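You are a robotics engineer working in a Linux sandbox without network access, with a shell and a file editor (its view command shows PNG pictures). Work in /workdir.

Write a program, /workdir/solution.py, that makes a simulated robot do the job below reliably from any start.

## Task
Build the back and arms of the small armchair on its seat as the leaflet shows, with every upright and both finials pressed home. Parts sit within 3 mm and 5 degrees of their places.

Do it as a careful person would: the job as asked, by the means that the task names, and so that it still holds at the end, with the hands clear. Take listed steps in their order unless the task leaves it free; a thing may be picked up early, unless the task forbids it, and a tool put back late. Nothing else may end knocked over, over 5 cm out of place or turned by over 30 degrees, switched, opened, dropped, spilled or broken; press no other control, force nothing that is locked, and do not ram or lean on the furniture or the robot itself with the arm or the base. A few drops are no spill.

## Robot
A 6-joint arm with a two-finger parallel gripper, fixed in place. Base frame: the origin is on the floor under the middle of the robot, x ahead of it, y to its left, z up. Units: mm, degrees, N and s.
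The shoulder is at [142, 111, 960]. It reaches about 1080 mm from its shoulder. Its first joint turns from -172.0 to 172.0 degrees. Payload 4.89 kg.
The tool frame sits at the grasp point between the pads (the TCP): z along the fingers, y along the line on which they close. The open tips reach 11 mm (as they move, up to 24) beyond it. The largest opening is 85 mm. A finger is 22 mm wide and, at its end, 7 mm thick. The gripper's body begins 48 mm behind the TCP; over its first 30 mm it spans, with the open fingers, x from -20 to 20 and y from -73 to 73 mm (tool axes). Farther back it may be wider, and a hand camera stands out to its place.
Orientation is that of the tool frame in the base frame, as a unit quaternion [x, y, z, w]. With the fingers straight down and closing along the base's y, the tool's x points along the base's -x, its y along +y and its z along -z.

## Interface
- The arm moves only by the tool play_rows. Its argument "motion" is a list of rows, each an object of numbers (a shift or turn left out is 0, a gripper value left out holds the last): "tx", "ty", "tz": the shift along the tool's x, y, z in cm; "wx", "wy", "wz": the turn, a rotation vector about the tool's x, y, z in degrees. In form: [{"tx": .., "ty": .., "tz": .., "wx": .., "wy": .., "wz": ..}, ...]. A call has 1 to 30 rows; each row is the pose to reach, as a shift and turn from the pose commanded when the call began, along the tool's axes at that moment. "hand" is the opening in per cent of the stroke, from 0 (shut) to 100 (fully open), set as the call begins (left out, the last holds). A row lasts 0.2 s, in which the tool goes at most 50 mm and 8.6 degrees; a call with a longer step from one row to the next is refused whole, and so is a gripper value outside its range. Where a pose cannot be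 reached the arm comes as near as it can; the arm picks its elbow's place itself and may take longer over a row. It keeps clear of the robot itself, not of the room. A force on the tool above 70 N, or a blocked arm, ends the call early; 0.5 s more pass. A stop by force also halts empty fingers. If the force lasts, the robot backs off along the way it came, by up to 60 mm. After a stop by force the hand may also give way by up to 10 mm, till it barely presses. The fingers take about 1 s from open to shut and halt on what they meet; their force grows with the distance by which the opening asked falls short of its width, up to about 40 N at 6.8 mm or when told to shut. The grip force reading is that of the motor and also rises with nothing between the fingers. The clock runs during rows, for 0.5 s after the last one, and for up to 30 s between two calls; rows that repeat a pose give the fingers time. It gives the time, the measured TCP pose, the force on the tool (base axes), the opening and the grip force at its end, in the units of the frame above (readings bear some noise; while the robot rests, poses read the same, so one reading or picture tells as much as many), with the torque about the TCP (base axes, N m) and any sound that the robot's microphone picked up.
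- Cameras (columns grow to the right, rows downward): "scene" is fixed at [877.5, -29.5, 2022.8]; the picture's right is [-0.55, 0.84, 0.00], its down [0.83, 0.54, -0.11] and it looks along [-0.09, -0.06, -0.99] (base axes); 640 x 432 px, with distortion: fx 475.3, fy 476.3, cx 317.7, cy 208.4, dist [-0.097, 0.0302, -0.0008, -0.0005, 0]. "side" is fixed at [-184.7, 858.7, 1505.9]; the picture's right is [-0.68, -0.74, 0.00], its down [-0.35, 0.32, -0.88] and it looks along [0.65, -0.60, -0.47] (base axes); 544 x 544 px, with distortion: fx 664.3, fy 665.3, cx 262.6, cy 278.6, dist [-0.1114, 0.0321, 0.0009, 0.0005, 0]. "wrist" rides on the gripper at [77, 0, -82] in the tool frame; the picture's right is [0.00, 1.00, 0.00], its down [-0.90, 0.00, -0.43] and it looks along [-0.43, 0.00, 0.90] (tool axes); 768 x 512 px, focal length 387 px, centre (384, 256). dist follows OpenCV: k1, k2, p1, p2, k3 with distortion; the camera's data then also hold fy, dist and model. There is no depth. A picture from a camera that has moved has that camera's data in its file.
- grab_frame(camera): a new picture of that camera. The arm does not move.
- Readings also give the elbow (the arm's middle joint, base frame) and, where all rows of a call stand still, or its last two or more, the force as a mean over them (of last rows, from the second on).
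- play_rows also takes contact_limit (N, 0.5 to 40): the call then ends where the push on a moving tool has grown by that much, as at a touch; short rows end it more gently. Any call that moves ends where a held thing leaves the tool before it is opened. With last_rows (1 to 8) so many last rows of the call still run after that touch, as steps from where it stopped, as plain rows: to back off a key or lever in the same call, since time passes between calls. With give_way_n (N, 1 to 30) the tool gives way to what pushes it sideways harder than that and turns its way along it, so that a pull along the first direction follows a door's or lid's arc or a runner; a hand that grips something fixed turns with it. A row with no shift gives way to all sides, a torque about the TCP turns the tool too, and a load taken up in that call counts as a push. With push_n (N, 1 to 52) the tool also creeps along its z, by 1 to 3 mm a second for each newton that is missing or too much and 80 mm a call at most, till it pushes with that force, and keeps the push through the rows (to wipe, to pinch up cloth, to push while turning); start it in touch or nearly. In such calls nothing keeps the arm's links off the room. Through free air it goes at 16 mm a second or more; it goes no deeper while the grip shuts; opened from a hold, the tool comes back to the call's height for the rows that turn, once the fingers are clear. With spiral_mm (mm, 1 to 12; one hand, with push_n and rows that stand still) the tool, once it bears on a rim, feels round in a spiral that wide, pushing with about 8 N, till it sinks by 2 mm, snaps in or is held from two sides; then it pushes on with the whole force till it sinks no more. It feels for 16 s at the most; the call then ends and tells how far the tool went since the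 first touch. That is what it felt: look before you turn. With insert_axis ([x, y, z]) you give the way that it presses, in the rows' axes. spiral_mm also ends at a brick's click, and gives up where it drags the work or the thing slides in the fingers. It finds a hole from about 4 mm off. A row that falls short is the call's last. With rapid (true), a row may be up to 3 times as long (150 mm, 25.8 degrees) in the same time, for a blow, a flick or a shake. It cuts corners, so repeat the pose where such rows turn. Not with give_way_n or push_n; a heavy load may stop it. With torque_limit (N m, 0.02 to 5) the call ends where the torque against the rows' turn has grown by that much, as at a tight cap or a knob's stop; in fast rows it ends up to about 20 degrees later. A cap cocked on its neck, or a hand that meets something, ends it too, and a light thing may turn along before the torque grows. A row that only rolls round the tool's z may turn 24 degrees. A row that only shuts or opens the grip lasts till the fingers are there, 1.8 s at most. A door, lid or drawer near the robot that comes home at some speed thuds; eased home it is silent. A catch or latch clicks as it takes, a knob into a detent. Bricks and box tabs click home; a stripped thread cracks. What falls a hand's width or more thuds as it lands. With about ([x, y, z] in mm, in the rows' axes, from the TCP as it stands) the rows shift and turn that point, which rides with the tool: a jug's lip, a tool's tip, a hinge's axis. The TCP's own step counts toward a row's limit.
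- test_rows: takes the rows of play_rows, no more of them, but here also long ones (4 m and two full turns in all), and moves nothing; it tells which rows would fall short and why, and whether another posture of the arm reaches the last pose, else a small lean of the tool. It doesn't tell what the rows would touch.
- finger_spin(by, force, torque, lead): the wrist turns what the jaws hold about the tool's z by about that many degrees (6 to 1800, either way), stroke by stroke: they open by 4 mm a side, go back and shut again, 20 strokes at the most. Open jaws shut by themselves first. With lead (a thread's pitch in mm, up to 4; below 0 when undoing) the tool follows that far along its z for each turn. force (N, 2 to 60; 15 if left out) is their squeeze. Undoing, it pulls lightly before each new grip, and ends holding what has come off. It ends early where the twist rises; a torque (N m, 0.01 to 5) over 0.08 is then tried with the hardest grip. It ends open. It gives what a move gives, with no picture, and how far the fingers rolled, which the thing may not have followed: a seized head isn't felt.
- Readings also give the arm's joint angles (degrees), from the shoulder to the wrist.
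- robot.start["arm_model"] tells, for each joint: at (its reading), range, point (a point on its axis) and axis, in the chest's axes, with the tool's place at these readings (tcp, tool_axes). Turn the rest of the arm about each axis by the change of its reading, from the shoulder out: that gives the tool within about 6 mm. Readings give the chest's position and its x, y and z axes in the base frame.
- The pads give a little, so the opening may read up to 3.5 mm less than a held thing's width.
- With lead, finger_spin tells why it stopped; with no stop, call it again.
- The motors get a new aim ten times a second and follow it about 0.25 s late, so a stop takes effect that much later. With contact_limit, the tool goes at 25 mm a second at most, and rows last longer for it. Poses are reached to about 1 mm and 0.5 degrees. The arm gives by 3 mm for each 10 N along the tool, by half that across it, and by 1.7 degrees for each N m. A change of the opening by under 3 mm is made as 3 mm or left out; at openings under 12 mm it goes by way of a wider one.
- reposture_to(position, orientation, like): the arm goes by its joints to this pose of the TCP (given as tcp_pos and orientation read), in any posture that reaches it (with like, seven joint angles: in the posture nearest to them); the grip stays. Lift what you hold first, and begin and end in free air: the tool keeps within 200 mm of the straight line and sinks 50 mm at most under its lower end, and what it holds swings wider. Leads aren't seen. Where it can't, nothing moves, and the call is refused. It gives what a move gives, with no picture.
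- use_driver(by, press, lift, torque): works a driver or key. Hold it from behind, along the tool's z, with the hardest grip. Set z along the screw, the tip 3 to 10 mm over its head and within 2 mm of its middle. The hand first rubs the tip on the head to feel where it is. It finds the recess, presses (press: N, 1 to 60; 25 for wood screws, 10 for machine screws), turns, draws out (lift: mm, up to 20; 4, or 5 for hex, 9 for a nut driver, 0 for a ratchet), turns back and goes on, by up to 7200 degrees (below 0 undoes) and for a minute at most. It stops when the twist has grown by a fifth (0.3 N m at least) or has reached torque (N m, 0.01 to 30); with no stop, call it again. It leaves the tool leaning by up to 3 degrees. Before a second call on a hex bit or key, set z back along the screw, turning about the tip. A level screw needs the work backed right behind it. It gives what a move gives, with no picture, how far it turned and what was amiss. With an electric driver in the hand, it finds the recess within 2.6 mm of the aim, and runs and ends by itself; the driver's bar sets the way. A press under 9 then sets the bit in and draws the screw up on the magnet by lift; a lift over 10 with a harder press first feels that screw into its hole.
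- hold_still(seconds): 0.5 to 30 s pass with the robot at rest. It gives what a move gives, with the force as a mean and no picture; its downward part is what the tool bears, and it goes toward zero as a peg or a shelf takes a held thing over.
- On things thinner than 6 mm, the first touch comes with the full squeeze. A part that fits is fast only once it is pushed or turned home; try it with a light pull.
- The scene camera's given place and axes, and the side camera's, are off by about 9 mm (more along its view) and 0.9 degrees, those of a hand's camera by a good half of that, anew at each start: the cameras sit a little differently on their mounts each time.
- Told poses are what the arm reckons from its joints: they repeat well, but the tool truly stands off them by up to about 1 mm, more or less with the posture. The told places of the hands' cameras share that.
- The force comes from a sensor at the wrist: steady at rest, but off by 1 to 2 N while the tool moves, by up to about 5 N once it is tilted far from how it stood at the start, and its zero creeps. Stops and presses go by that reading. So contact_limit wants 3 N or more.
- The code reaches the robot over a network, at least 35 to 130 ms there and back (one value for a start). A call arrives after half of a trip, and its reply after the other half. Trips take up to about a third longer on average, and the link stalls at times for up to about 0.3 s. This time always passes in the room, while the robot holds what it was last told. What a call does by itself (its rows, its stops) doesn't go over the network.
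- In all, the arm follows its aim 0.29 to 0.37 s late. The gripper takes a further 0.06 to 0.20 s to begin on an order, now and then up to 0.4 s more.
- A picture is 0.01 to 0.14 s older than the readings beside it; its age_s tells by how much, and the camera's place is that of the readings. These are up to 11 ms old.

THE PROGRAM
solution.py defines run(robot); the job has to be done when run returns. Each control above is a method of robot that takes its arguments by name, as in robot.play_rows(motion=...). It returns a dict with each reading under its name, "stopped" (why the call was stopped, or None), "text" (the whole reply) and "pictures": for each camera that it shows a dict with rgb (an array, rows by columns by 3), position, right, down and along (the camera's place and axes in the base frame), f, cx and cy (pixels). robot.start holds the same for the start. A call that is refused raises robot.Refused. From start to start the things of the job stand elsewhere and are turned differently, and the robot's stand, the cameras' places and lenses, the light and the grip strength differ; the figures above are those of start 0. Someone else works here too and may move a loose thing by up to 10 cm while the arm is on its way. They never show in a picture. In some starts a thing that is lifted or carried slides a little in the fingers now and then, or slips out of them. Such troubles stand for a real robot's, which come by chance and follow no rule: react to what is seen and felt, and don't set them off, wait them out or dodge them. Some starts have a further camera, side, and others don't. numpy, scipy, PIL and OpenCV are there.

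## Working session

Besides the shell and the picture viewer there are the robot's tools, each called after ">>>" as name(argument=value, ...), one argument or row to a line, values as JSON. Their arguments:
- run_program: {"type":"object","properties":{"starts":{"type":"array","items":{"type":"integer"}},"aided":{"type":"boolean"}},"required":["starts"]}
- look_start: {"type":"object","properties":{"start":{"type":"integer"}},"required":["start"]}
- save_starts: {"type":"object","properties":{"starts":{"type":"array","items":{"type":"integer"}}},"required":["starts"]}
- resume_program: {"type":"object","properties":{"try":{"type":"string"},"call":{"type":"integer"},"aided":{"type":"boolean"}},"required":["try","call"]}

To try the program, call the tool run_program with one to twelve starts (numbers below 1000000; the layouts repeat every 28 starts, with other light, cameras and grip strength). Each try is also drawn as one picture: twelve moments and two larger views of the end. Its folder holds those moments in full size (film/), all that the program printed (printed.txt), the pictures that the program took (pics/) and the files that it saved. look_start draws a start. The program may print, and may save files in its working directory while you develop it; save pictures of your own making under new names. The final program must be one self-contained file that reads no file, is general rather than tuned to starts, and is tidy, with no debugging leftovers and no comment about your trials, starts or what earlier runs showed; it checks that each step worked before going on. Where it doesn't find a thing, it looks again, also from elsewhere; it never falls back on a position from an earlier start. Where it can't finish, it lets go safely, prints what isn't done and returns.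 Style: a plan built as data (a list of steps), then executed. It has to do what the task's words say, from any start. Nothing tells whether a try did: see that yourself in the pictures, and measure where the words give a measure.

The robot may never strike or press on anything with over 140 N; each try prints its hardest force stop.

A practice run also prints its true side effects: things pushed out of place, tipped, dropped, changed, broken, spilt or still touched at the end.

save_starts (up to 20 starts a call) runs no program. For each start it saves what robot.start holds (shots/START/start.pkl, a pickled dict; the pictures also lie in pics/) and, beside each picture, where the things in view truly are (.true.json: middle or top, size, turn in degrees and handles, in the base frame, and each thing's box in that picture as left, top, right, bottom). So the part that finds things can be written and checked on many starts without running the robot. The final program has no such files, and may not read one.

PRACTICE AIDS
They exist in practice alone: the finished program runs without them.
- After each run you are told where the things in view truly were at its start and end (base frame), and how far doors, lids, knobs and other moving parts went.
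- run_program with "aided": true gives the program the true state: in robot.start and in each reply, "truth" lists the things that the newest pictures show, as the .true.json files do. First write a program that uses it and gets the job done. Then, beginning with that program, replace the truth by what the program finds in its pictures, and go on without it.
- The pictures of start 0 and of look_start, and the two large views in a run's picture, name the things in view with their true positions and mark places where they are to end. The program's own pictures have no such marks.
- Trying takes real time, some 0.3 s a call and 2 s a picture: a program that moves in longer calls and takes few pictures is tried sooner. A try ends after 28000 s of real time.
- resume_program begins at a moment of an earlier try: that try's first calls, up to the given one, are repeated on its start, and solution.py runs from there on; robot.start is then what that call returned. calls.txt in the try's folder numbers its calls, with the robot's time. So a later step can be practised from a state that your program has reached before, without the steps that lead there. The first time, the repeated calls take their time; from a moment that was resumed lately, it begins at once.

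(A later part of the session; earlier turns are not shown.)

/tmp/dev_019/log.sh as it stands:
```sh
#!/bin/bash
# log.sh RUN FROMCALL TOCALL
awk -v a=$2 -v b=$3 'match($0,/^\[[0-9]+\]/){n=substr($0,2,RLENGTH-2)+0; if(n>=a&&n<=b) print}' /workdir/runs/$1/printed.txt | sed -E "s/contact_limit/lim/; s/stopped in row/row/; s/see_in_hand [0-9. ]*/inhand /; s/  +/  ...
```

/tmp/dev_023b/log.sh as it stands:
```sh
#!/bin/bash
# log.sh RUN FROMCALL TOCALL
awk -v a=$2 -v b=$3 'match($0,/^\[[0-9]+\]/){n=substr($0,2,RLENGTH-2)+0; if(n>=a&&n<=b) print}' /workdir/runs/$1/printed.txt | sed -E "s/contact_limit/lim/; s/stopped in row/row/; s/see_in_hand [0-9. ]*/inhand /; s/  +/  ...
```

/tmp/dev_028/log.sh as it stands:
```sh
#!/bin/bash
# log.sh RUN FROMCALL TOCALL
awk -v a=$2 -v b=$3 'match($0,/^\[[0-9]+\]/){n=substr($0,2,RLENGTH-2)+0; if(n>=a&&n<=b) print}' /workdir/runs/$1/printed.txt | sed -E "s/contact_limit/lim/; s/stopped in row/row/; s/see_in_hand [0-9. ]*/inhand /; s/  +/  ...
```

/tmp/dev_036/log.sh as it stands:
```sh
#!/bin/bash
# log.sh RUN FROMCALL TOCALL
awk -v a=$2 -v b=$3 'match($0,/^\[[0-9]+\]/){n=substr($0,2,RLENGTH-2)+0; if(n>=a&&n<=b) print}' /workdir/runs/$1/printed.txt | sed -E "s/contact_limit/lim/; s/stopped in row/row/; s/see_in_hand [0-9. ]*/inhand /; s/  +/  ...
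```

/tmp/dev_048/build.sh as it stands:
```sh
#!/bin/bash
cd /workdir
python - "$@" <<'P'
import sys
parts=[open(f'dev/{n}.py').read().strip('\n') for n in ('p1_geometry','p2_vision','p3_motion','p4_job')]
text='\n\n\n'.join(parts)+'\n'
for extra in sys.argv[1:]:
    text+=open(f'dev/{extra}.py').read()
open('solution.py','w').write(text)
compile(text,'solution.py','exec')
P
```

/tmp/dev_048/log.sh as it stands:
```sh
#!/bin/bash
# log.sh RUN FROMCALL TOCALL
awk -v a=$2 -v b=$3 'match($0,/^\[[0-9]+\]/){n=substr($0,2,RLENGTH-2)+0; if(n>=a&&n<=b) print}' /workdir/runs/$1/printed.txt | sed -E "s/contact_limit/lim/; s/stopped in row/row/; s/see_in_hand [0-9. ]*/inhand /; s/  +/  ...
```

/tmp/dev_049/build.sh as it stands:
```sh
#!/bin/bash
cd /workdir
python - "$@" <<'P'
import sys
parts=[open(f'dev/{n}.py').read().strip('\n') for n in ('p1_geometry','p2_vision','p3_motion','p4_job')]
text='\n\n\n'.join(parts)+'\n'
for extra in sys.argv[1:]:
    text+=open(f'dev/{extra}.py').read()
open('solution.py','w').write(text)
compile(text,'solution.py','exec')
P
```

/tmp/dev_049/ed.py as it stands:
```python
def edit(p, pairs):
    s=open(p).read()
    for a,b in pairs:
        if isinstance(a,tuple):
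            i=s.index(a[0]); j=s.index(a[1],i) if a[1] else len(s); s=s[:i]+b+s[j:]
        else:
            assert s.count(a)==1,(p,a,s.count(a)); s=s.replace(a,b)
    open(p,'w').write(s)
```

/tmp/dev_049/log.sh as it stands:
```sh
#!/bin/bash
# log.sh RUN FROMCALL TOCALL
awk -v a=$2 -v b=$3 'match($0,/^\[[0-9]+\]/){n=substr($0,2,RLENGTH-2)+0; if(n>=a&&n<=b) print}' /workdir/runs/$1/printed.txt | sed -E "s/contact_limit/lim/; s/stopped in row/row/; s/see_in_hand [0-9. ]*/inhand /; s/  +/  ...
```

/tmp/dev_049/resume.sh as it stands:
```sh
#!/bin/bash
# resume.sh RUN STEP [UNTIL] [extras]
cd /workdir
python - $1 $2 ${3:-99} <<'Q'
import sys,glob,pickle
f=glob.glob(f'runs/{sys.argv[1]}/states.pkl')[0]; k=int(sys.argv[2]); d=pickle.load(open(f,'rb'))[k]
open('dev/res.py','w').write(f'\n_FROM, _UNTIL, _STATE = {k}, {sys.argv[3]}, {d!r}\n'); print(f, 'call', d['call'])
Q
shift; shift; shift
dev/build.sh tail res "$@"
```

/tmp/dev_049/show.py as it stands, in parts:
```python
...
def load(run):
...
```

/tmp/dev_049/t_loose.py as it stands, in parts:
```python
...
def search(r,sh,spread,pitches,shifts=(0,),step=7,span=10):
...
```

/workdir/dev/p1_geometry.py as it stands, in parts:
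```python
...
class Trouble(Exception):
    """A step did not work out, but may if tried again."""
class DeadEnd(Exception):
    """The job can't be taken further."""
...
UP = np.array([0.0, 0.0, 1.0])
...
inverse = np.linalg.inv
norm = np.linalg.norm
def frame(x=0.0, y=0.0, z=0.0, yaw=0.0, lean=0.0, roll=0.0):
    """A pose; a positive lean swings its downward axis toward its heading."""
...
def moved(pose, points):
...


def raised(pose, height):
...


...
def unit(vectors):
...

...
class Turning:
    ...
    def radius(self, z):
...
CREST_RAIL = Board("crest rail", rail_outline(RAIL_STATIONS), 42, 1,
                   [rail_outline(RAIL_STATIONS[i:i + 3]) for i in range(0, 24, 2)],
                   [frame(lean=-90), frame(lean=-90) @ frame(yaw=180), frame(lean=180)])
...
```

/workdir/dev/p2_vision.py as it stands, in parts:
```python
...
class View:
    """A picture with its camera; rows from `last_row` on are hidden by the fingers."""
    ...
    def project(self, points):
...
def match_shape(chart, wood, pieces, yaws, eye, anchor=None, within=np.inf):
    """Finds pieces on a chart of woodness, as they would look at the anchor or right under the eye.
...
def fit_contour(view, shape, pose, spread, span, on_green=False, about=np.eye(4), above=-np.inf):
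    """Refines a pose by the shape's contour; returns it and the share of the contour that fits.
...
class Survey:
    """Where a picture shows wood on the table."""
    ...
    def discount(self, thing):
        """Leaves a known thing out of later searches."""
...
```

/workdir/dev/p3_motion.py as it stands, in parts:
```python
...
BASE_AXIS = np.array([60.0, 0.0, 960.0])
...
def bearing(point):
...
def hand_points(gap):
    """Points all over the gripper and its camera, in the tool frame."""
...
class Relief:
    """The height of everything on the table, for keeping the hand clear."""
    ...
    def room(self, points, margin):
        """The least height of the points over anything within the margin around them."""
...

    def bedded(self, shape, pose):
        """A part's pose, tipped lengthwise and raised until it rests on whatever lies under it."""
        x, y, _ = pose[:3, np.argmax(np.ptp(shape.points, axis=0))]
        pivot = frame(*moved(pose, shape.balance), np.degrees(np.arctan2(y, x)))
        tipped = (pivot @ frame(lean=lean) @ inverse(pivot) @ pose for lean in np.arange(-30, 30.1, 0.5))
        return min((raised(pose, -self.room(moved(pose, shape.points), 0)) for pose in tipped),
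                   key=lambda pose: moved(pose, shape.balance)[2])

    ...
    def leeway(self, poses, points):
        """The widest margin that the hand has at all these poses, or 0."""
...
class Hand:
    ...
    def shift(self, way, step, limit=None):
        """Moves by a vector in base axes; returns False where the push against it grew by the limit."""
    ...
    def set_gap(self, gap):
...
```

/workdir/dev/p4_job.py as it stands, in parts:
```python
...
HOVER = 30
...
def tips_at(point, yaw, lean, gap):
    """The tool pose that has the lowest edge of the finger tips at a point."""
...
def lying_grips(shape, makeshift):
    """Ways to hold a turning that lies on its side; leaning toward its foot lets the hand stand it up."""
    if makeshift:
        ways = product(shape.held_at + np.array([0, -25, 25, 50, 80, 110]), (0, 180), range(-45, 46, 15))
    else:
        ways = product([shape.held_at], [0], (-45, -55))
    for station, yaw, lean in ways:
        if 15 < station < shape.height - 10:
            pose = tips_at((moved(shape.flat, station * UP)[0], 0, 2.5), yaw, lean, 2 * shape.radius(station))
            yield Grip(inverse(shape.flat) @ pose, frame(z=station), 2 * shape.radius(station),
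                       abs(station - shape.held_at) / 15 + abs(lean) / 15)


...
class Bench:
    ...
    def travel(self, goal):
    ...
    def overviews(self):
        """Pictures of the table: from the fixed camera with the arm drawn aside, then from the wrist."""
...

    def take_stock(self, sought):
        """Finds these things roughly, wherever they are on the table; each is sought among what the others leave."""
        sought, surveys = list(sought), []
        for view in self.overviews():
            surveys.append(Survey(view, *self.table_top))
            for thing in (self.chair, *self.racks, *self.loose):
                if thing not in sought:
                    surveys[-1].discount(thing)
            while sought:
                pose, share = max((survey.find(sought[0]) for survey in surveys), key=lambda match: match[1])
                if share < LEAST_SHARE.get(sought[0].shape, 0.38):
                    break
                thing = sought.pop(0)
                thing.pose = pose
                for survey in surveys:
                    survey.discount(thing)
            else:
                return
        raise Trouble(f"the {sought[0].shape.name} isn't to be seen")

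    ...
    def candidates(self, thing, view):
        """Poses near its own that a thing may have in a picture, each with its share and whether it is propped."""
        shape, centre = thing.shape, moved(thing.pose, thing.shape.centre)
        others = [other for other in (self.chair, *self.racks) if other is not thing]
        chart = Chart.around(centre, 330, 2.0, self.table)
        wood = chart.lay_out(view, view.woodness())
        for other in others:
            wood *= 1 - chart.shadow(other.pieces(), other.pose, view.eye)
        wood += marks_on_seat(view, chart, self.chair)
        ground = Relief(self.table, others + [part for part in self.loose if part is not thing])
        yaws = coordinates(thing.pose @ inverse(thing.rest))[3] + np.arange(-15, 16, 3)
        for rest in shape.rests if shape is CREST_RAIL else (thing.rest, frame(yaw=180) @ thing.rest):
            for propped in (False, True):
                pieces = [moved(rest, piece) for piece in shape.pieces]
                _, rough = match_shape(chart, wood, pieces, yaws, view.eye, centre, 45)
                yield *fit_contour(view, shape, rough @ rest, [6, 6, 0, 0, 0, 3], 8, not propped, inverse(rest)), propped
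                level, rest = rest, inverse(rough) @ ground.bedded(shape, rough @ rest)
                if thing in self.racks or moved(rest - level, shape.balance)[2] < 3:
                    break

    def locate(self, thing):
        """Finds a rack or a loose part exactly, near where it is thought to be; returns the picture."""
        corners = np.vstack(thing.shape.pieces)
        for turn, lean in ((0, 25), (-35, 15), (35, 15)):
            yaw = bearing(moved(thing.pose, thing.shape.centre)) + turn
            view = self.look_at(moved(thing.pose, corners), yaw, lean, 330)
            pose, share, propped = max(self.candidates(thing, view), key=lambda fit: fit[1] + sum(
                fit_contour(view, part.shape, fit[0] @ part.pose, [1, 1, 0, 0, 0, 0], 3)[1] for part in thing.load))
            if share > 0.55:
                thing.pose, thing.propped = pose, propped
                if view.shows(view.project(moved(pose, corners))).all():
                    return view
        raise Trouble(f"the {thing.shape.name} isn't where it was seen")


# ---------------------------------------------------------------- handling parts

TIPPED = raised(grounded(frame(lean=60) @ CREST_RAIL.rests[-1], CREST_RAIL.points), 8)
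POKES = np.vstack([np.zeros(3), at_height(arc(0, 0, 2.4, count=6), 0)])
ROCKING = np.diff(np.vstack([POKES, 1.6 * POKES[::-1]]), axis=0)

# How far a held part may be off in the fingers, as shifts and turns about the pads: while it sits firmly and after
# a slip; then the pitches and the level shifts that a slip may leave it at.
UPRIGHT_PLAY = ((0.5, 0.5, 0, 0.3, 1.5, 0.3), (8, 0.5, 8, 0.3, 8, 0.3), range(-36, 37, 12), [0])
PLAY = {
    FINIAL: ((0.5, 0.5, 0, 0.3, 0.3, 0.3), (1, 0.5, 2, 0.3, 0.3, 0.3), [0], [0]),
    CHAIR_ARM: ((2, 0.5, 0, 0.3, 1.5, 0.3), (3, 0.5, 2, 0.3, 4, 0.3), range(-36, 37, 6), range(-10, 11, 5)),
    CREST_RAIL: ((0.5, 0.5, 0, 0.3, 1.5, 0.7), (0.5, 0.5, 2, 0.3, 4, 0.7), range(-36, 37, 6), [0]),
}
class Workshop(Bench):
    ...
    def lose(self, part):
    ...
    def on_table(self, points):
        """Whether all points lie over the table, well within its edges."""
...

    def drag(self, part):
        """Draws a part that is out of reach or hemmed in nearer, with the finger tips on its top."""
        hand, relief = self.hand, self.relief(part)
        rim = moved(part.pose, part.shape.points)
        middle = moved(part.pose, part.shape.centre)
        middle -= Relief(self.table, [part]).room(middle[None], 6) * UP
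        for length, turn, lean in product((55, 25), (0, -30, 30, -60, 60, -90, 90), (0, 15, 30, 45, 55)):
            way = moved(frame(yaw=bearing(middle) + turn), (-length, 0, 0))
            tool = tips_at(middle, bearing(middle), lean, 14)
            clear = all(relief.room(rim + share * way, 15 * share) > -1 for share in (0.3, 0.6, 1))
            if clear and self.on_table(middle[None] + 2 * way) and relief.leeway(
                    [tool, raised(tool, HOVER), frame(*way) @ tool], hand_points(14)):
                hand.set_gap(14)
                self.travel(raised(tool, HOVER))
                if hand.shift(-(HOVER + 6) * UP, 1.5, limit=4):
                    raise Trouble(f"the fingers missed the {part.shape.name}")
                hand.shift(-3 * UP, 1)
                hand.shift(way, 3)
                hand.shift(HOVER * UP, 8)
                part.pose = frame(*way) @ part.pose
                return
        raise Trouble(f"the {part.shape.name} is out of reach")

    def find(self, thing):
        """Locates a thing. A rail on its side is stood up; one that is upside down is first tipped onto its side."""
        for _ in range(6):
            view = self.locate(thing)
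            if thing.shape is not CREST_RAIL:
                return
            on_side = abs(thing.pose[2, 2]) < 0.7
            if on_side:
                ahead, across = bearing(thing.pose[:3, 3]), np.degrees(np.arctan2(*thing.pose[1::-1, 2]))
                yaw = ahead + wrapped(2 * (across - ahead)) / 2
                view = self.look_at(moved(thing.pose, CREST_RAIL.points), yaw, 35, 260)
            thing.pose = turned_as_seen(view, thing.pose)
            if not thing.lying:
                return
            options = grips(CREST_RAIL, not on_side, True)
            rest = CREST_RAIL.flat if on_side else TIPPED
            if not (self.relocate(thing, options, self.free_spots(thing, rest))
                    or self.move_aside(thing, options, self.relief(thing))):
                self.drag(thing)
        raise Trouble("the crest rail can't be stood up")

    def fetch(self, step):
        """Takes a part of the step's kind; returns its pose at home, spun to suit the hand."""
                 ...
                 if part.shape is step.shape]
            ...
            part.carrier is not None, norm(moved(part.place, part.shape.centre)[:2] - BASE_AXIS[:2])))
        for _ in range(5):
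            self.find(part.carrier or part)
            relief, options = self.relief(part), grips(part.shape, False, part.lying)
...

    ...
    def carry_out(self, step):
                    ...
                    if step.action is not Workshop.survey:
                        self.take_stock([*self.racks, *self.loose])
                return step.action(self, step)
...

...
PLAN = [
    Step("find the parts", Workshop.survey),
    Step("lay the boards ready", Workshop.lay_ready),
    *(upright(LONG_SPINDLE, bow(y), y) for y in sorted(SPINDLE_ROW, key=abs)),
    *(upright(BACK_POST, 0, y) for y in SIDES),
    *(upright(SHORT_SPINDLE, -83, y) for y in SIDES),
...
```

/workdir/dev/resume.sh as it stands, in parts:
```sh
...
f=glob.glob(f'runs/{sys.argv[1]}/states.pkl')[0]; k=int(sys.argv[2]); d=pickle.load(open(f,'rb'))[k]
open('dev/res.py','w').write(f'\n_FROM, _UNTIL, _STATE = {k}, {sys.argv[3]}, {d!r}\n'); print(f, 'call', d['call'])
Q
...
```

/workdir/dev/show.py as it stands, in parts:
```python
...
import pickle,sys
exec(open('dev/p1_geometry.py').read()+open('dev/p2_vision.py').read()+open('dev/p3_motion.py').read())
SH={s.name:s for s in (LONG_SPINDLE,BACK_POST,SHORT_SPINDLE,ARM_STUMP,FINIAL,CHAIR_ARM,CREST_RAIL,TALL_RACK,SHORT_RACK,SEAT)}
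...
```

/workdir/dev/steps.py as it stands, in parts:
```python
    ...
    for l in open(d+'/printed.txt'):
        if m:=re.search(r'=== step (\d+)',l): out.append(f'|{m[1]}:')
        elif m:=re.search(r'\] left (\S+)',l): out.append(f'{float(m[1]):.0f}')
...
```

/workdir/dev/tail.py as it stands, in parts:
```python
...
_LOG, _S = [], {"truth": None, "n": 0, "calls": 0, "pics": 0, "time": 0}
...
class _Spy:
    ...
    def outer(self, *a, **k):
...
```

```bash
cd /workdir; for s in 111 112 113 114 115 116; do f=runs/051_start$s/printed.txt; echo "== $s injects $(grep -c INJECT $f)"; n=$(grep INJECT $f | tail -1 | sed -E 's/^\[([0-9]+)\].*/\1/'); dev/log.sh 051_start$s $n 9999 175 | grep -E "INJECT|TROUBLE|locate.*spindle|confirm|find.*spindle" | sed -E 's/moved \[[^]]*\]//' | head -7; done
```

```text
== 111 injects 5
[663] INJECT short spindle [745.6 -122.6 880.4]
[666] TROUBLE the short spindle doesnt stay in the fingers in carry<enter<carry_out
[670] find short spindle [854. -132. 748.8 -0. -88.8 180.] 0.63 true-fit [8. -1. 0.7] yaw 89.0 tilt 91
[672] fit#53 locate 0.82 0.95 short spindle  share 0.95 yaw 179.3 true-fit [-1.3 -1.8 -0.7] yaw 89.0 tilt 91
[672] TROUBLE the short spindle is out of reach in drag<fetch<carry_out
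[675] find short spindle [854. -132. 748.8 -0. -88.8 180.] 0.63 true-fit [8. -1. 0.7] yaw 89.0 tilt 91
[677] fit#54 locate 0.79 0.96 short spindle  share 0.96 yaw 179.3 true-fit [-0.9 -1.9 -0.7] yaw 89.0 tilt 91
== 112 injects 3
[449] INJECT long spindle [596.6 203.8 860.7]
[452] TROUBLE the long spindle doesnt stay in the fingers in carry<enter<carry_out
[456] find long spindle [600. -27. 749.1 -90. -88.8 -180.] 0.47 true-fit [322. -100. 114.4] yaw -112.0 tilt 0
[458] fit#34 locate 0.56 0.55 long spindle  share 0.56 yaw -89.6 true-fit [328. -118. 114.5] yaw -112.0 tilt 0
[462] fit#35 confirm long spindle  share 0.00 yaw -89.6 true-fit [328. -118. 114.5] yaw -112.0 tilt 0
[462] TROUBLE the long spindle isnt where it was in confirm<come_to<take<fetch
[466] find long spindle [600. -31. 749.1 -90. -88.8 -180.] 0.47 true-fit [322. -96. 114.4] yaw -112.0 tilt 0
== 113 injects 1
[63] INJECT long spindle [673.6 86.5 879.2]
[66] TROUBLE the long spindle doesnt stay in the fingers in carry<enter<carry_out
[70] find long spindle [1207.6 -207. 749.1 54. -88.8 -180.] 0.35 true-fit [-352. 343. 22.4] yaw -117.0 tilt 91
[73] find long spindle [1207.6 -207. 749.1 54. -88.8 -180.] 0.35 true-fit [-352. 343. 22.4] yaw -117.0 tilt 91
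[73] find long spindle [1195.9 -191.5 749.1 78. -88.8 -180.] 0.36 true-fit [-384. 347. 22.4] yaw -117.0 tilt 91
[75] find long spindle [1207.6 -207. 749.1 54. -88.8 -180.] 0.35 true-fit [-352. 343. 22.4] yaw -117.0 tilt 91
[75] find long spindle [1195.9 -191.5 749.1 78. -88.8 -180.] 0.36 true-fit [-384. 347. 22.4] yaw -117.0 tilt 91
== 114 injects 2
[139] INJECT long spindle [599.4 194.9 862.1]
[142] TROUBLE the long spindle doesnt stay in the fingers in carry<enter<carry_out
[146] find long spindle [846.5 160.3 749.1 -16. -88.8 180.] 0.45 true-fit [-7. -4. 6.4] yaw 88.0 tilt 86
[148] fit#14 locate 0.32 0.66 long spindle  share 0.95 yaw -16.2 true-fit [0. 0.2 -0.4] yaw 88.0 tilt 86
[148] TROUBLE the long spindle is out of reach in drag<fetch<carry_out
[151] find long spindle [846.5 160.3 749.1 -16. -88.8 180.] 0.45 true-fit [-7. -4. 6.4] yaw 88.0 tilt 86
[153] fit#15 locate 0.37 0.66 long spindle  share 0.97 yaw -16.2 true-fit [0. 0.1 -0.4] yaw 88.0 tilt 86
== 115 injects 3
[357] INJECT long spindle [590.2 138.4 861.6]
[360] TROUBLE the long spindle doesnt stay in the fingers in carry<enter<carry_out
[364] find long spindle [588.4 163.8 749.1 166. -88.8 -180.] 0.66 true-fit [-3. -1. 8.4] yaw -100.0 tilt 85
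[366] fit#29 locate 0.87 0.52 long spindle  share 0.87 yaw 168.8 true-fit [-9.6 -3.3 7.6] yaw -100.0 tilt 85
[369] fit#30 confirm long spindle  share 0.15 yaw 168.8 true-fit [-9. 0.2 7.6] yaw -100.0 tilt 85
[369] TROUBLE the long spindle isnt where it was in confirm<come_to<take<relocate
[372] find long spindle [588.4 163.8 749.1 166. -88.8 -180.] 0.66 true-fit [-3. -1. 8.4] yaw -100.0 tilt 85
== 116 injects 2
[212] INJECT long spindle [563.1 175.3 861.3]
[215] TROUBLE the long spindle doesnt stay in the fingers in carry<enter<carry_out
[219] find long spindle [591.5 257.3 749.1 72. -88.8 180.] 0.35 true-fit [12. 28. 108.4] yaw -84.0 tilt 0
[222] find long spindle [591.5 257.3 749.1 72. -88.8 180.] 0.35 true-fit [12. 28. 108.4] yaw -84.0 tilt 0
[222] find long spindle [591.5 257.3 749.1 72. -88.8 180.] 0.35 true-fit [12. 28. 108.4] yaw -84.0 tilt 0
[224] find long spindle [591.5 257.3 749.1 72. -88.8 180.] 0.35 true-fit [12. 28. 108.4] yaw -84.0 tilt 0
[224] find long spindle [591.5 257.3 749.1 72. -88.8 180.] 0.35 true-fit [12. 28. 108.4] yaw -84.0 tilt 0
```

```bash
cd /workdir; python - <<'E'
import glob,cv2,numpy as np,json,sys
sys.path.insert(0,'.'); import solution as S
T=[]
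for s,c in ((111,(796,-133)),(113,(788,43)),(114,(729,188)),(115,(697,135))):
    f=sorted(glob.glob(f'runs/051_start{s}/pics/*scene.png'))[-1]; p=json.load(open(f[:-3]+'json')); im=cv2.imread(f); p['rgb']=im
    u,v=S.View(p).project(np.array([*c,750])).astype(int)
    T.append(cv2.resize(im[max(v-65,0):v+65,u-65:u+65],(390,390),interpolation=cv2.INTER_CUBIC)); print(f)
cv2.imwrite('pics/show.png',np.hstack(T))
E
```

```text
runs/051_start111/pics/744_scene.png
runs/051_start113/pics/168_scene.png
runs/051_start114/pics/201_scene.png
runs/051_start115/pics/442_scene.png
```

View /workdir/pics/show.png

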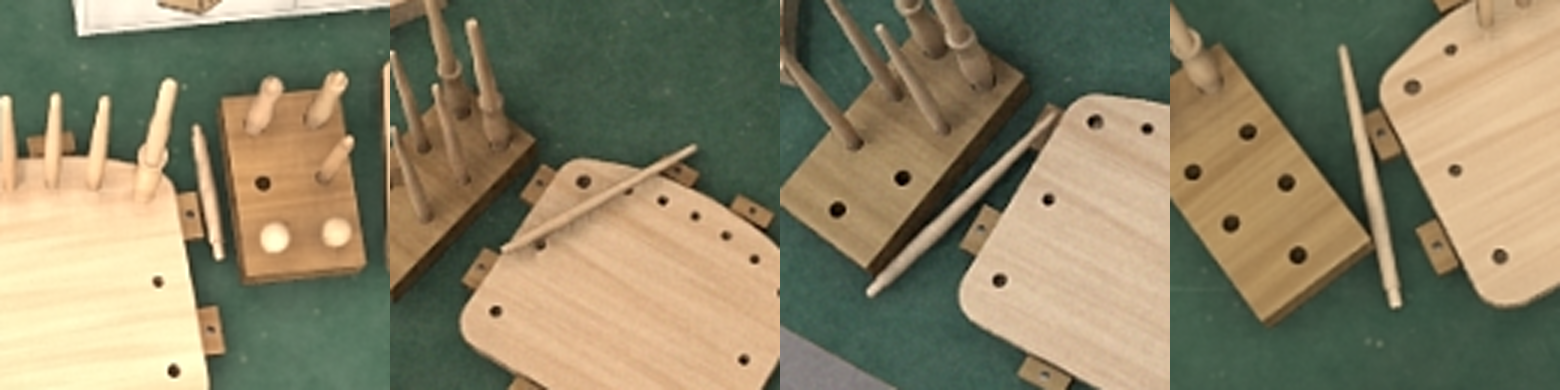

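```bash
cd /workdir; grep -hE "(locate|confirm).*(spindle|post|stump)" runs/051_*/printed.txt | sed -E 's/.*(locate|confirm).*share ([0-9.]+).*true-fit \[ *([^]]*)\].*tilt ([0-9]+).*/\1 \2 \4 \3/' | awk '$3>20{e=sqrt($4^2+$5^2+$6^2); printf "%s:%s/%.0f ", substr($1,1,1),$2,e}' | fold -w 200 | head -8
python - <<'E'
import sys; sys.path.insert(0,'dev')
from ed import edit
edit('dev/p3_motion.py',[
("    def bedded(self, shape, pose):","    def bedded(self, shape, pose, margin):"),
("until it rests on whatever lies under it.","until it rests on whatever lies within the margin under it."),
("-self.room(moved(pose, shape.points), 0)) for pose in tipped),","-self.room(moved(pose, shape.points), margin)) for pose in tipped),"),
])
edit('dev/p4_job.py',[
("product(shape.held_at + np.array([0, -25, 25, 50, 80, 110]), (0, 180), range(-45, 46, 15))","product(shape.held_at + np.arange(-42, 170, 21), (0, 180), range(-45, 46, 15))"),
(("    def take_stock(self, sought):","            while sought:"),
'''    def surveys(self, sought):
        """Where each overview shows wood that the things other than the sought ones don't account for."""
        for view in self.overviews():
            survey = Survey(view, *self.table_top)
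            for thing in (self.chair, *self.racks, *self.loose):
                if thing not in sought:
                    survey.discount(thing)
            yield survey

    def take_stock(self, sought):
        """Finds these things roughly, wherever they are on the table; each is sought among what the others leave."""
        sought, surveys = list(sought), []
        for survey in self.surveys(sought):
            surveys.append(survey)
'''),
(("        for rest in shape.rests if shape is CREST_RAIL else","    def locate"),
'''        for level in shape.rests if shape is CREST_RAIL else (thing.rest, frame(yaw=180) @ thing.rest):
            rest = level
            for margin in (7, 2, 0):
                pieces = [moved(rest, piece) for piece in shape.pieces]
                _, rough = match_shape(chart, wood, pieces, yaws, view.eye, centre, 45)
                pose, share = fit_contour(view, shape, rough @ rest, [6, 6, 0, 0, 0, 3], 8, rest is level, inverse(rest))
                yield pose, share, rest is not level
                base = pose @ inverse(rest)
                rest = inverse(base) @ ground.bedded(shape, base @ level, margin)
                if thing in self.racks or moved(rest - level, shape.balance)[2] < 3:
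                    break

'''),
("            if share > 0.55:\n","            if share > (0.55 if isinstance(thing.shape, Board) else 0.7):\n"),
("""        raise Trouble(f"the {thing.shape.name} isn't where it was seen")
""",'''        raise Trouble(f"the {thing.shape.name} isn't where it was seen")

    def seek(self, part):
        """Finds a loose turning. From afar it is easily mistaken, so likely places are checked from close by."""
        with suppress(Trouble):
            return self.locate(part)
        for survey in self.surveys([part]):
            for _ in range(3):
                part.pose, share = survey.find(part)
                if share < 0.2:
                    break
                with suppress(Trouble):
                    return self.locate(part)
                survey.discount(part)
        raise DeadEnd(f"the {part.shape.name} isn't to be seen")
'''),
(("    def drag(self, part):","    def find(self, thing):"),
'''    def strokes(self, part, relief):
        """Points on a part's top with clear ways to draw it: toward the base, or for a turning also lengthwise."""
        shape = part.shape
        rim, middle = moved(part.pose, shape.points), moved(part.pose, shape.centre)
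        top = middle - Relief(self.table, [part]).room(middle[None], 6) * UP
        for length, turn in product((55, 25), (0, -30, 30, -60, 60, -90, 90)):
            way = moved(frame(yaw=bearing(top) + turn), (-length, 0, 0))
            if all(relief.room(rim + share * way, 15 * share) > -1 for share in (0.3, 0.6, 1)):
                yield top, way
        if isinstance(shape, Turning) and part.lying:
            heights = np.arange(8, shape.height - 4, 6)
            spine, skin = moved(part.pose, np.outer(heights, UP)), np.outer(shape.radius(heights), UP)
            along = unit(part.pose[:3, 2] * [1, 1, 0])
            for length in -np.sign(along @ (middle - BASE_AXIS)) * np.array([70, 35, -70, -35]):
                if all(relief.room(spine - skin + share * length * along, 0) > -4 for share in (0.3, 0.6, 1)):
                    yield from product((spine + skin)[::-3 if length > 0 else 3], [length * along])

    def drag(self, part):
        """Draws a part that is out of reach or hemmed in to a better place, with the finger tips on its top."""
        hand, relief, gap = self.hand, self.relief(part), 14 if isinstance(part.shape, Board) else 0
        middle = moved(part.pose, part.shape.centre)
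        for (top, way), turn, lean in product(self.strokes(part, relief), (0, -30, 30), (0, 15, 30, 45, 55)):
            tool = tips_at(top, bearing(top) + turn, lean, gap)
            poses = [tool, raised(tool, HOVER), frame(*way) @ tool, frame(*way / 2) @ tool]
            if self.on_table(np.array([middle + 1.5 * way])) and relief.leeway(poses, hand_points(gap)):
                hand.set_gap(gap)
                self.travel(raised(tool, HOVER))
                if hand.shift(-(HOVER + 6) * UP, 1.5, limit=4):
                    raise Trouble(f"the fingers missed the {part.shape.name}")
                hand.shift(-3 * UP, 1)
                hand.shift(way, 3)
                hand.shift(HOVER * UP, 8)
                part.pose = frame(*way) @ part.pose
                return
        raise Trouble(f"the {part.shape.name} is out of reach")

'''),
("            view = self.locate(thing)\n","            view = self.locate(thing) if isinstance(thing.shape, Board) else self.seek(thing)\n"),
("self.take_stock([*self.racks, *self.loose])","self.take_stock(self.racks + [part for part in self.loose if isinstance(part.shape, Board)])"),
("        for _ in range(5):\n            self.find(part.carrier or part)","        for _ in range(6):\n            self.find(part.carrier or part)"),
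])
E
cat > dev/x_again.py <<'E'

_restore1 = _restore
def _restore(s, d):
    _restore1(s, d)
    step = PLAN[_FROM]
    stock = [p for r in s.racks for p in r.load if p.shape is step.shape]
    s.lose(min(stock, key=lambda p: norm(moved(p.place, p.shape.centre)[:2] - BASE_AXIS[:2])))
    _S["calls"] = 0
E
for s in 111 113 114 115; do grep -E "=== step|INJECT|stay in" runs/051_start$s/printed.txt | tail -3 | cut -c1-60 | tr '\n' ' '; echo; done; dev/resume.sh 051_start111 9 9 x_again
```

```text
l:0.78/31 l:0.77/30 l:0.93/2 c:0.75/3 l:0.97/2 c:0.96/3 l:0.99/2 c:0.97/2 l:0.95/2 l:0.96/2 l:0.95/2 l:0.97/2 l:0.97/2 l:0.98/1 c:0.94/1 l:0.98/1 c:0.96/1 l:0.38/632 l:0.41/634 l:0.39/636 l:0.37/638 l
:0.38/637 l:0.95/0 l:0.97/0 l:0.97/0 l:0.96/1 l:0.95/0 l:0.87/13 c:0.15/12 l:0.86/14 c:0.21/13 l:0.84/15 c:0.24/14 l:0.85/14 c:0.14/13 l:0.87/13 c:0.05/13 [645] === step 9 press in short spindle t=1291 [663] INJECT short spindle [ 745.6 -122.6  880.4] [666] TROUBLE the short spindle doesn't stay in the fingers  
[31] === step 2 press in long spindle t=91 [63] INJECT long spindle [673.6  86.5 879.2] [66] TROUBLE the long spindle doesn't stay in the fingers in 
[116] === step 3 press in long spindle t=229 [139] INJECT long spindle [599.4 194.9 862.1] [142] TROUBLE the long spindle doesn't stay in the fingers i 
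[324] === step 6 press in long spindle t=668 [357] INJECT long spindle [590.2 138.4 861.6] [360] TROUBLE the long spindle doesn't stay in the fingers i 
runs/051_start111/states.pkl call 645
```

```bash
cd /workdir; cat > dev/again.py <<'E'
"""again.py RUN... : builds with the states at each run's last injected drop"""
import sys,re,pickle,os
out=[]
for r in sys.argv[1:]:
    L=open(f'runs/{r}/printed.txt').read().split('\n'); i=max(k for k,l in enumerate(L) if 'INJECT' in l)
    step=int(re.search(r'step (\d+)',[l for l in L[:i] if '=== step' in l][-1]).group(1))
    l=next(l for l in L[i:] if 'set_gap<free_hand' in l); call=int(l[1:l.index(']')]); pos=[float(x) for x in re.findall(r'\[ *([-\d. ]+)\] F',l)[0].split()]
    out.append((pos,step,pickle.load(open(f'runs/{r}/states.pkl','rb'))[step])); print(r,'step',step,'call',call)
open('dev/res.py','w').write(f'''
_CASES = {out!r}
_run1 = run
def run(robot):
    global _FROM, _UNTIL, _STATE
    _, _FROM, _STATE = min(_CASES, key=lambda c: norm(np.array(c[0]) - robot.start["tcp_pos"]))
    _UNTIL = _FROM
    _run1(robot)
''')
os.system('dev/build.sh tail res x_again')
E
sed -i 's/print(("." + " " \* 700 + "\\n") \* 3, end="")/print(("." + " " * 700 + "\\n") * 2, end="")/' dev/tail.py; python dev/again.py 051_start111 051_start113 051_start114 051_start115
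```

```text
051_start111 step 9 call 667
051_start113 step 2 call 67
051_start114 step 3 call 143
051_start115 step 6 call 361
```

>>> resume_program(
  try="runs/051_start113",
  call=67,
  aided=true,
)

```text
start 113: the program ran to its end; ended at 439 s after 118 calls; force stops 0; side effects: none; picture: runs/052_start113/film.png
truly, at the start (base frame, mm): chair arm middle [766.0, -422.0, 749.0], turned -92.0 degrees; chair arm middle [838.0, -585.0, 749.0], turned -172.0 degrees; curved crest rail middle [778.0, 379.0, 761.0], turned -14.0 degrees; back post middle [796.0, 220.0, 883.0], turned -99.0 degrees; back post middle [787.0, 165.0, 883.0], turned -99.0 degrees; long spindle middle [741.0, 229.0, 863.0], turned -99.0 degrees; long spindle middle [732.0, 174.0, 863.0], turned -99.0 degrees; long spindle middle [686.0, 238.0, 863.0], turned -99.0 degrees; long spindle middle [677.0, 183.0, 863.0], turned -99.0 degrees; long spindle middle [626.0, 219.0, 863.0], turned -99.0 degrees; arm stump middle [872.0, -264.0, 814.0], turned -75.0 degrees; arm stump middle [887.0, -318.0, 814.0], turned -75.0 degrees; short spindle middle [818.0, -278.0, 814.0], turned -75.0 degrees; short spindle middle [833.0, -332.0, 814.0], turned -75.0 degrees; ball finial middle [764.0, -293.0, 791.0], turned -75.0 degrees; ball finial middle [779.0, -347.0, 791.0], turned -75.0 degrees
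truly, at the end (base frame, mm): chair arm middle [766.0, -422.0, 749.0], turned -92.0 degrees; chair arm middle [838.0, -585.0, 749.0], turned -172.0 degrees; curved crest rail middle [778.0, 379.0, 761.0], turned -14.0 degrees; back post middle [796.0, 220.0, 883.0], turned -99.0 degrees; back post middle [787.0, 165.0, 883.0], turned -99.0 degrees; long spindle middle [741.0, 229.0, 863.0], turned -99.0 degrees; long spindle middle [732.0, 174.0, 863.0], turned -99.0 degrees; long spindle middle [686.0, 238.0, 863.0], turned -99.0 degrees; long spindle middle [676.0, 183.0, 863.0], turned -99.0 degrees; long spindle middle [823.0, -50.0, 861.0], turned -106.0 degrees; arm stump middle [872.0, -264.0, 814.0], turned -75.0 degrees; arm stump middle [887.0, -318.0, 814.0], turned -75.0 degrees; short spindle middle [818.0, -278.0, 814.0], turned -75.0 degrees; short spindle middle [833.0, -332.0, 814.0], turned -75.0 degrees; ball finial middle [764.0, -293.0, 791.0], turned -75.0 degrees; ball finial middle [779.0, -347.0, 791.0], turned -75.0 degrees

[106] fit#12 see_in_hand 0.98 long spindle moved [ 1.   0.1 -0.  -0.  -0.8 -0. ] share 0.98 yaw -3.7 true-fit [2.3 0.7 2.5] yaw -105.0 tilt 1
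[106] joint [-0.   0.3]
[108]    shift<feel_down<_feel2 {'contact_limit': 5} [804.6 -50.  828. ] F [ 5.1 -1.1  0. ] M0.32 gap 14.3 37.8 stopped in row 12: touch  
[108] left 13.4
[109]    shift<feel_down<_feel2 {'contact_limit': 9} [805.2 -49.8 824.6] F [6.  0.2 2.4] M0.29 gap 14.3 37.4   
[110]    shift<feel_down<_feel2 {'contact_limit': 9} [805.3 -49.8 816.7] F [ 5.3 -0.9  0.2] M0.25 gap 14.3 38.0 stopped in row 10: touch  
[110] left 2.1
[111]    shift<press<press_in  [805.  -49.8 816.6] F [ 4.  -0.9  4.1] M0.28 gap 14.3 37.7   
[112]    shift<press<press_in  [804.3 -49.7 816.7] F [ 3.5 -0.7 10. ] M0.24 gap 14.3 37.8   
[113]    shift<press<press_in  [804.3 -49.8 813. ] F [ 4.1 -0.8  8.4] M0.24 gap 14.3 37.8  snap 
[114]    shift<relax<press  [804.6 -49.9 813.1] F [ 4.9 -1.3  0.7] M0.28 gap 14.3 37.7   
[115]    set_gap<let_go<press_in {'hand': 30.6} [804.5 -49.9 812.9] F [ 3.9 -1.2 -0.3] M0.29 gap 25.9 0.1   
.                                                                                                                                                                                                                                                                                                                                                                                                                                                                                                                                                                                                                                                                                                                            
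.                                                                                                                                                                                                                                                                                                                                                                                                                                                                                                                                                                                                                                                                                                                            
calls 118 real 191 cpu 47
```

>>> resume_program(
  try="runs/051_start114",
  call=143,
  aided=true,
)

```text
start 114: the program ran to its end; ended at 542 s after 79 calls; force stops 0; side effects: none; picture: runs/053_start114/film.png
truly, at the start (base frame, mm): chair arm middle [787.0, -388.0, 749.0], turned -102.0 degrees; chair arm middle [734.0, -526.0, 749.0], turned -91.0 degrees; curved crest rail middle [887.0, 450.0, 761.0], turned 14.0 degrees; back post middle [838.0, 280.0, 883.0], turned -98.0 degrees; back post middle [831.0, 224.0, 883.0], turned -98.0 degrees; long spindle middle [783.0, 287.0, 863.0], turned -98.0 degrees; long spindle middle [775.0, 232.0, 863.0], turned -98.0 degrees; long spindle middle [727.0, 295.0, 863.0], turned -98.0 degrees; long spindle middle [720.0, 239.0, 863.0], turned -98.0 degrees; long spindle middle [668.0, 275.0, 863.0], turned -98.0 degrees; arm stump middle [785.0, -234.0, 814.0], turned -89.0 degrees; arm stump middle [786.0, -290.0, 814.0], turned -89.0 degrees; short spindle middle [729.0, -235.0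, 814.0], turned -89.0 degrees; short spindle middle [730.0, -291.0, 814.0], turned -89.0 degrees; ball finial middle [673.0, -235.0, 791.0], turned -89.0 degrees; ball finial middle [674.0, -291.0, 791.0], turned -89.0 degrees
truly, at the end (base frame, mm): chair arm middle [787.0, -388.0, 749.0], turned -102.0 degrees; chair arm middle [734.0, -526.0, 749.0], turned -91.0 degrees; curved crest rail middle [887.0, 450.0, 761.0], turned 14.0 degrees; back post middle [838.0, 280.0, 883.0], turned -98.0 degrees; back post middle [831.0, 224.0, 883.0], turned -98.0 degrees; long spindle middle [783.0, 287.0, 863.0], turned -98.0 degrees; long spindle middle [775.0, 232.0, 863.0], turned -98.0 degrees; long spindle middle [727.0, 295.0, 863.0], turned -98.0 degrees; long spindle middle [729.0, 190.0, 753.0], turned 78.0 degrees; long spindle middle [876.0, 0.0, 861.0], turned -135.0 degrees; arm stump middle [785.0, -234.0, 814.0], turned -89.0 degrees; arm stump middle [786.0, -290.0, 814.0], turned -89.0 degrees; short spindle middle [729.0, -235.0, 814.0], turned -89.0 degrees; short spindle middle [730.0, -291.0, 814.0], turned -89.0 degrees; ball finial middle [673.0, -235.0, 791.0], turned -89.0 degrees; ball finial middle [674.0, -291.0, 791.0], turned -89.0 degrees
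 -91.0 tilt 0
[73] find chair arm [ 876.2 -402.7  740.   -12.    -0.     0. ] 0.90 true-fit [-2.  -3.8  0. ] yaw -102.0 tilt 0
[73] find crest rail [887.1 448.4 740.  104.   -0.    0. ] 0.73 true-fit [ 1.8 -6.2  0. ] yaw 14.0 tilt 0
[75] fit#11 locate 0.82 0.94 long spindle moved [ 0.  0. -0. -0.  0. -0.] share 0.94 yaw 169.2 true-fit [  0.1   9.1 -16.9] yaw 78.0 tilt 86
[76]    set_gap<take<relocate {'hand': 30.6} [ 662.9  134.2 1001.9] F [-1.1 -0.9  0.8] M0.09 gap 24.8 0.0   
[78] fit#12 confirm long spindle moved [-0.  -0.2  1.3  0.   0.  -0. ] share 0.31 yaw 169.2 true-fit [ -1.    9.6 -16.8] yaw 78.0 tilt 86
[78] TROUBLE the long spindle isn't where it was in confirm<come_to<take<relocate
Stopped, as the long spindle isn't where it was. Not done: press in long spindle, press in long spindle, press in long spindle, press in long spindle, press in back post, press in back post, press in short spindle, press in short spindle, press in arm stump, press in arm stump, put on chair arm, put on chair arm, put on crest rail, press on finial, press on finial.
.                                                                                                                                                                                                                                                                                                                                                                                                                                                                                                                                                                                                                                                                                                                            
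.                                                                                                                                                                                                                                                                                                                                                                                                                                                                                                                                                                                                                                                                                                                            
calls 79 real 150 cpu 46
```

>>> resume_program(
  try="runs/051_start115",
  call=361,
  aided=true,
)

```text
start 115: the program ran to its end; ended at 943 s after 98 calls; force stops 0; side effects: none; picture: runs/054_start115/film.png
truly, at the start (base frame, mm): chair arm middle [762.0, -448.0, 749.0], turned -101.0 degrees; chair arm middle [726.0, -608.0, 749.0], turned -71.0 degrees; curved crest rail middle [739.0, 421.0, 761.0], turned -29.0 degrees; back post middle [814.0, 276.0, 883.0], turned -79.0 degrees; back post middle [825.0, 222.0, 883.0], turned -79.0 degrees; long spindle middle [759.0, 266.0, 863.0], turned -79.0 degrees; long spindle middle [770.0, 211.0, 863.0], turned -79.0 degrees; long spindle middle [704.0, 255.0, 863.0], turned -79.0 degrees; long spindle middle [715.0, 200.0, 863.0], turned -79.0 degrees; long spindle middle [655.0, 216.0, 863.0], turned -79.0 degrees; arm stump middle [820.0, -261.0, 814.0], turned -76.0 degrees; arm stump middle [834.0, -315.0, 814.0], turned -76.0 degrees; short spindle middle [766.0, -275.0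, 814.0], turned -76.0 degrees; short spindle middle [779.0, -329.0, 814.0], turned -76.0 degrees; ball finial middle [712.0, -288.0, 791.0], turned -76.0 degrees; ball finial middle [725.0, -342.0, 791.0], turned -76.0 degrees
truly, at the end (base frame, mm): chair arm middle [762.0, -448.0, 749.0], turned -101.0 degrees; chair arm middle [726.0, -608.0, 749.0], turned -71.0 degrees; curved crest rail middle [739.0, 421.0, 761.0], turned -29.0 degrees; back post middle [814.0, 276.0, 883.0], turned -79.0 degrees; back post middle [825.0, 222.0, 883.0], turned -79.0 degrees; long spindle middle [764.0, 23.0, 861.0], turned -77.0 degrees; long spindle middle [764.0, -127.0, 861.0], turned -36.0 degrees; long spindle middle [772.0, -14.0, 861.0], turned -167.0 degrees; long spindle middle [772.0, -88.0, 861.0], turned -45.0 degrees; long spindle middle [775.0, -50.0, 861.0], turned -110.0 degrees; arm stump middle [820.0, -261.0, 814.0], turned -76.0 degrees; arm stump middle [834.0, -315.0, 814.0], turned -76.0 degrees; short spindle middle [766.0, -275.0, 814.0], turned -76.0 degrees; short spindle middle [779.0, -329.0, 814.0], turned -76.0 degrees; ball finial middle [712.0, -288.0, 791.0], turned -76.0 degrees; ball finial middle [725.0, -342.0, 791.0], turned -76.0 degrees
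   
[81]    set_gap<let_go<press_in {'hand': 30.6} [747.1  37.1 814.3] F [-0.8  0.3  0.6] M0.04 gap 25.8 0.1   
[83]    set_gap<tamp<press_in {'hand': 0.0} [701.4  66.6 865.9] F [-0.9  0.7  0.2] M0.04 gap 0.0 21.3   
[89]    shift<tamp<press_in {'contact_limit': 5} [ 762.6   31.1 1005.9] F [-0.   0.3  0.7] M0.05 gap 0.0 21.0   
[90]    shift<tamp<press_in {'contact_limit': 5} [762.8  30.6 997.9] F [ 0.1 -0.1  1.3] M0.02 gap 0.0 21.3 stopped in row 9: touch  
[91]    shift<press<tamp  [762.9  30.5 997.8] F [0.1 0.1 6.3] M0.03 gap 0.0 21.7   
[92]    shift<press<tamp  [763.2  30.3 997.7] F [ 0.   0.  10.5] M0.06 gap 0.0 21.7   
[93]    shift<press<tamp  [763.5  30.9 997.5] F [-0.1  0.  14.4] M0.13 gap 0.0 21.3   
[94]    shift<press<tamp  [763.3  30.7 993.9] F [-0.3  0.2 12.4] M0.10 gap 0.0 21.4  snap 
[95]    shift<relax<press  [762.8  30.9 994.1] F [0.4 0.4 5.4] M0.10 gap 0.0 20.9   
[96]    shift<relax<press  [762.8  31.  994.5] F [0.3 0.4 1.4] M0.05 gap 0.0 21.3   
[97]    shift<tamp<press_in  [ 763.3   30.7 1038.8] F [0.2 0.2 0.3] M0.01 gap 0.0 22.0   
.                                                                                                                                                                                                                                                                                                                                                                                                                                                                                                                                                                                                                                                                                                                            
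.                                                                                                                                                                                                                                                                                                                                                                                                                                                                                                                                                                                                                                                                                                                            
calls 98 real 130 cpu 9
```

>>> resume_program(
  try="runs/051_start111",
  call=667,
  aided=true,
)

```text
start 111: the program ran to its end; ended at 1855 s after 191 calls; force stops 0; side effects: none; picture: runs/055_start111/film.png
truly, at the start (base frame, mm): chair arm middle [791.0, -320.0, 749.0], turned -98.0 degrees; chair arm middle [746.0, -444.0, 749.0], turned -76.0 degrees; curved crest rail middle [742.0, 455.0, 761.0], turned 173.0 degrees; back post middle [738.0, 348.0, 883.0], turned -77.0 degrees; back post middle [751.0, 294.0, 883.0], turned -77.0 degrees; long spindle middle [683.0, 336.0, 863.0], turned -77.0 degrees; long spindle middle [696.0, 281.0, 863.0], turned -77.0 degrees; long spindle middle [629.0, 323.0, 863.0], turned -77.0 degrees; long spindle middle [642.0, 268.0, 863.0], turned -77.0 degrees; long spindle middle [581.0, 283.0, 863.0], turned -77.0 degrees; arm stump middle [844.0, -182.0, 814.0], turned -93.0 degrees; arm stump middle [842.0, -238.0, 814.0], turned -93.0 degrees; short spindle middle [788.0, -179.0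, 814.0], turned -93.0 degrees; short spindle middle [786.0, -235.0, 814.0], turned -93.0 degrees; ball finial middle [732.0, -177.0, 791.0], turned -93.0 degrees; ball finial middle [730.0, -232.0, 791.0], turned -93.0 degrees
truly, at the end (base frame, mm): chair arm middle [791.0, -320.0, 749.0], turned -98.0 degrees; chair arm middle [746.0, -444.0, 749.0], turned -76.0 degrees; curved crest rail middle [742.0, 455.0, 761.0], turned 173.0 degrees; back post middle [799.0, 169.0, 882.0], turned -94.0 degrees; back post middle [801.0, -71.0, 882.0], turned -116.0 degrees; long spindle middle [813.0, 125.0, 861.0], turned -101.0 degrees; long spindle middle [814.0, -27.0, 861.0], turned -45.0 degrees; long spindle middle [822.0, 87.0, 861.0], turned -105.0 degrees; long spindle middle [822.0, 11.0, 861.0], turned -36.0 degrees; long spindle middle [825.0, 49.0, 862.0], turned -72.0 degrees; arm stump middle [844.0, -182.0, 814.0], turned -93.0 degrees; arm stump middle [842.0, -238.0, 814.0], turned -93.0 degrees; short spindle middle [800.0, -145.0, 747.0], turned -87.0 degrees; short spindle middle [786.0, -235.0, 814.0], turned -93.0 degrees; ball finial middle [732.0, -177.0, 791.0], turned -85.0 degrees; ball finial middle [730.0, -233.0, 791.0], turned -93.0 degrees
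173.0 tilt 0
[180] fit#15 locate 0.70 0.78 short spindle moved [-0.   0.6  0.3  0.3 -0.   0. ] share 0.78 yaw 179.7 true-fit [ 31.   -4.9 -35.4] yaw -87.0 tilt 91
[181]    set_gap<take<relocate {'hand': 31.8} [ 690.  -123.8 1014.4] F [-2.  -1.  -0.9] M0.34 gap 26.7 0.1   
[183] fit#16 confirm short spindle moved [-0.  -3.1  0.7 -0.   0.  -0. ] share 0.48 yaw 179.7 true-fit [ 30.2  -1.8 -35.4] yaw -87.0 tilt 91
[187]    set_gap<take<relocate {'hand': 0.0} [ 768.5 -142.9  803.8] F [-1.7 -0.5 -1.5] M0.25 gap 0.0 18.8   
[188]    set_gap<take<relocate {'hand': 31.8} [ 768.5 -142.9  803.8] F [-1.7 -0.5 -1.5] M0.27 gap 26.7 0.1   
[188] TROUBLE the fingers missed the short spindle in take<relocate<move_aside<fetch
Stopped, as the fingers missed the short spindle. Not done: press in short spindle, press in short spindle, press in arm stump, press in arm stump, put on chair arm, put on chair arm, put on crest rail, press on finial, press on finial.
[189]    set_gap<free_hand<withdraw {'hand': 43.2} [ 768.5 -142.8  803.8] F [-1.6 -0.5 -1.5] M0.28 gap 36.7 0.0   
.                                                                                                                                                                                                                                                                                                                                                                                                                                                                                                                                                                                                                                                                                                                            
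.                                                                                                                                                                                                                                                                                                                                                                                                                                                                                                                                                                                                                                                                                                                            
calls 191 real 331 cpu 42
```

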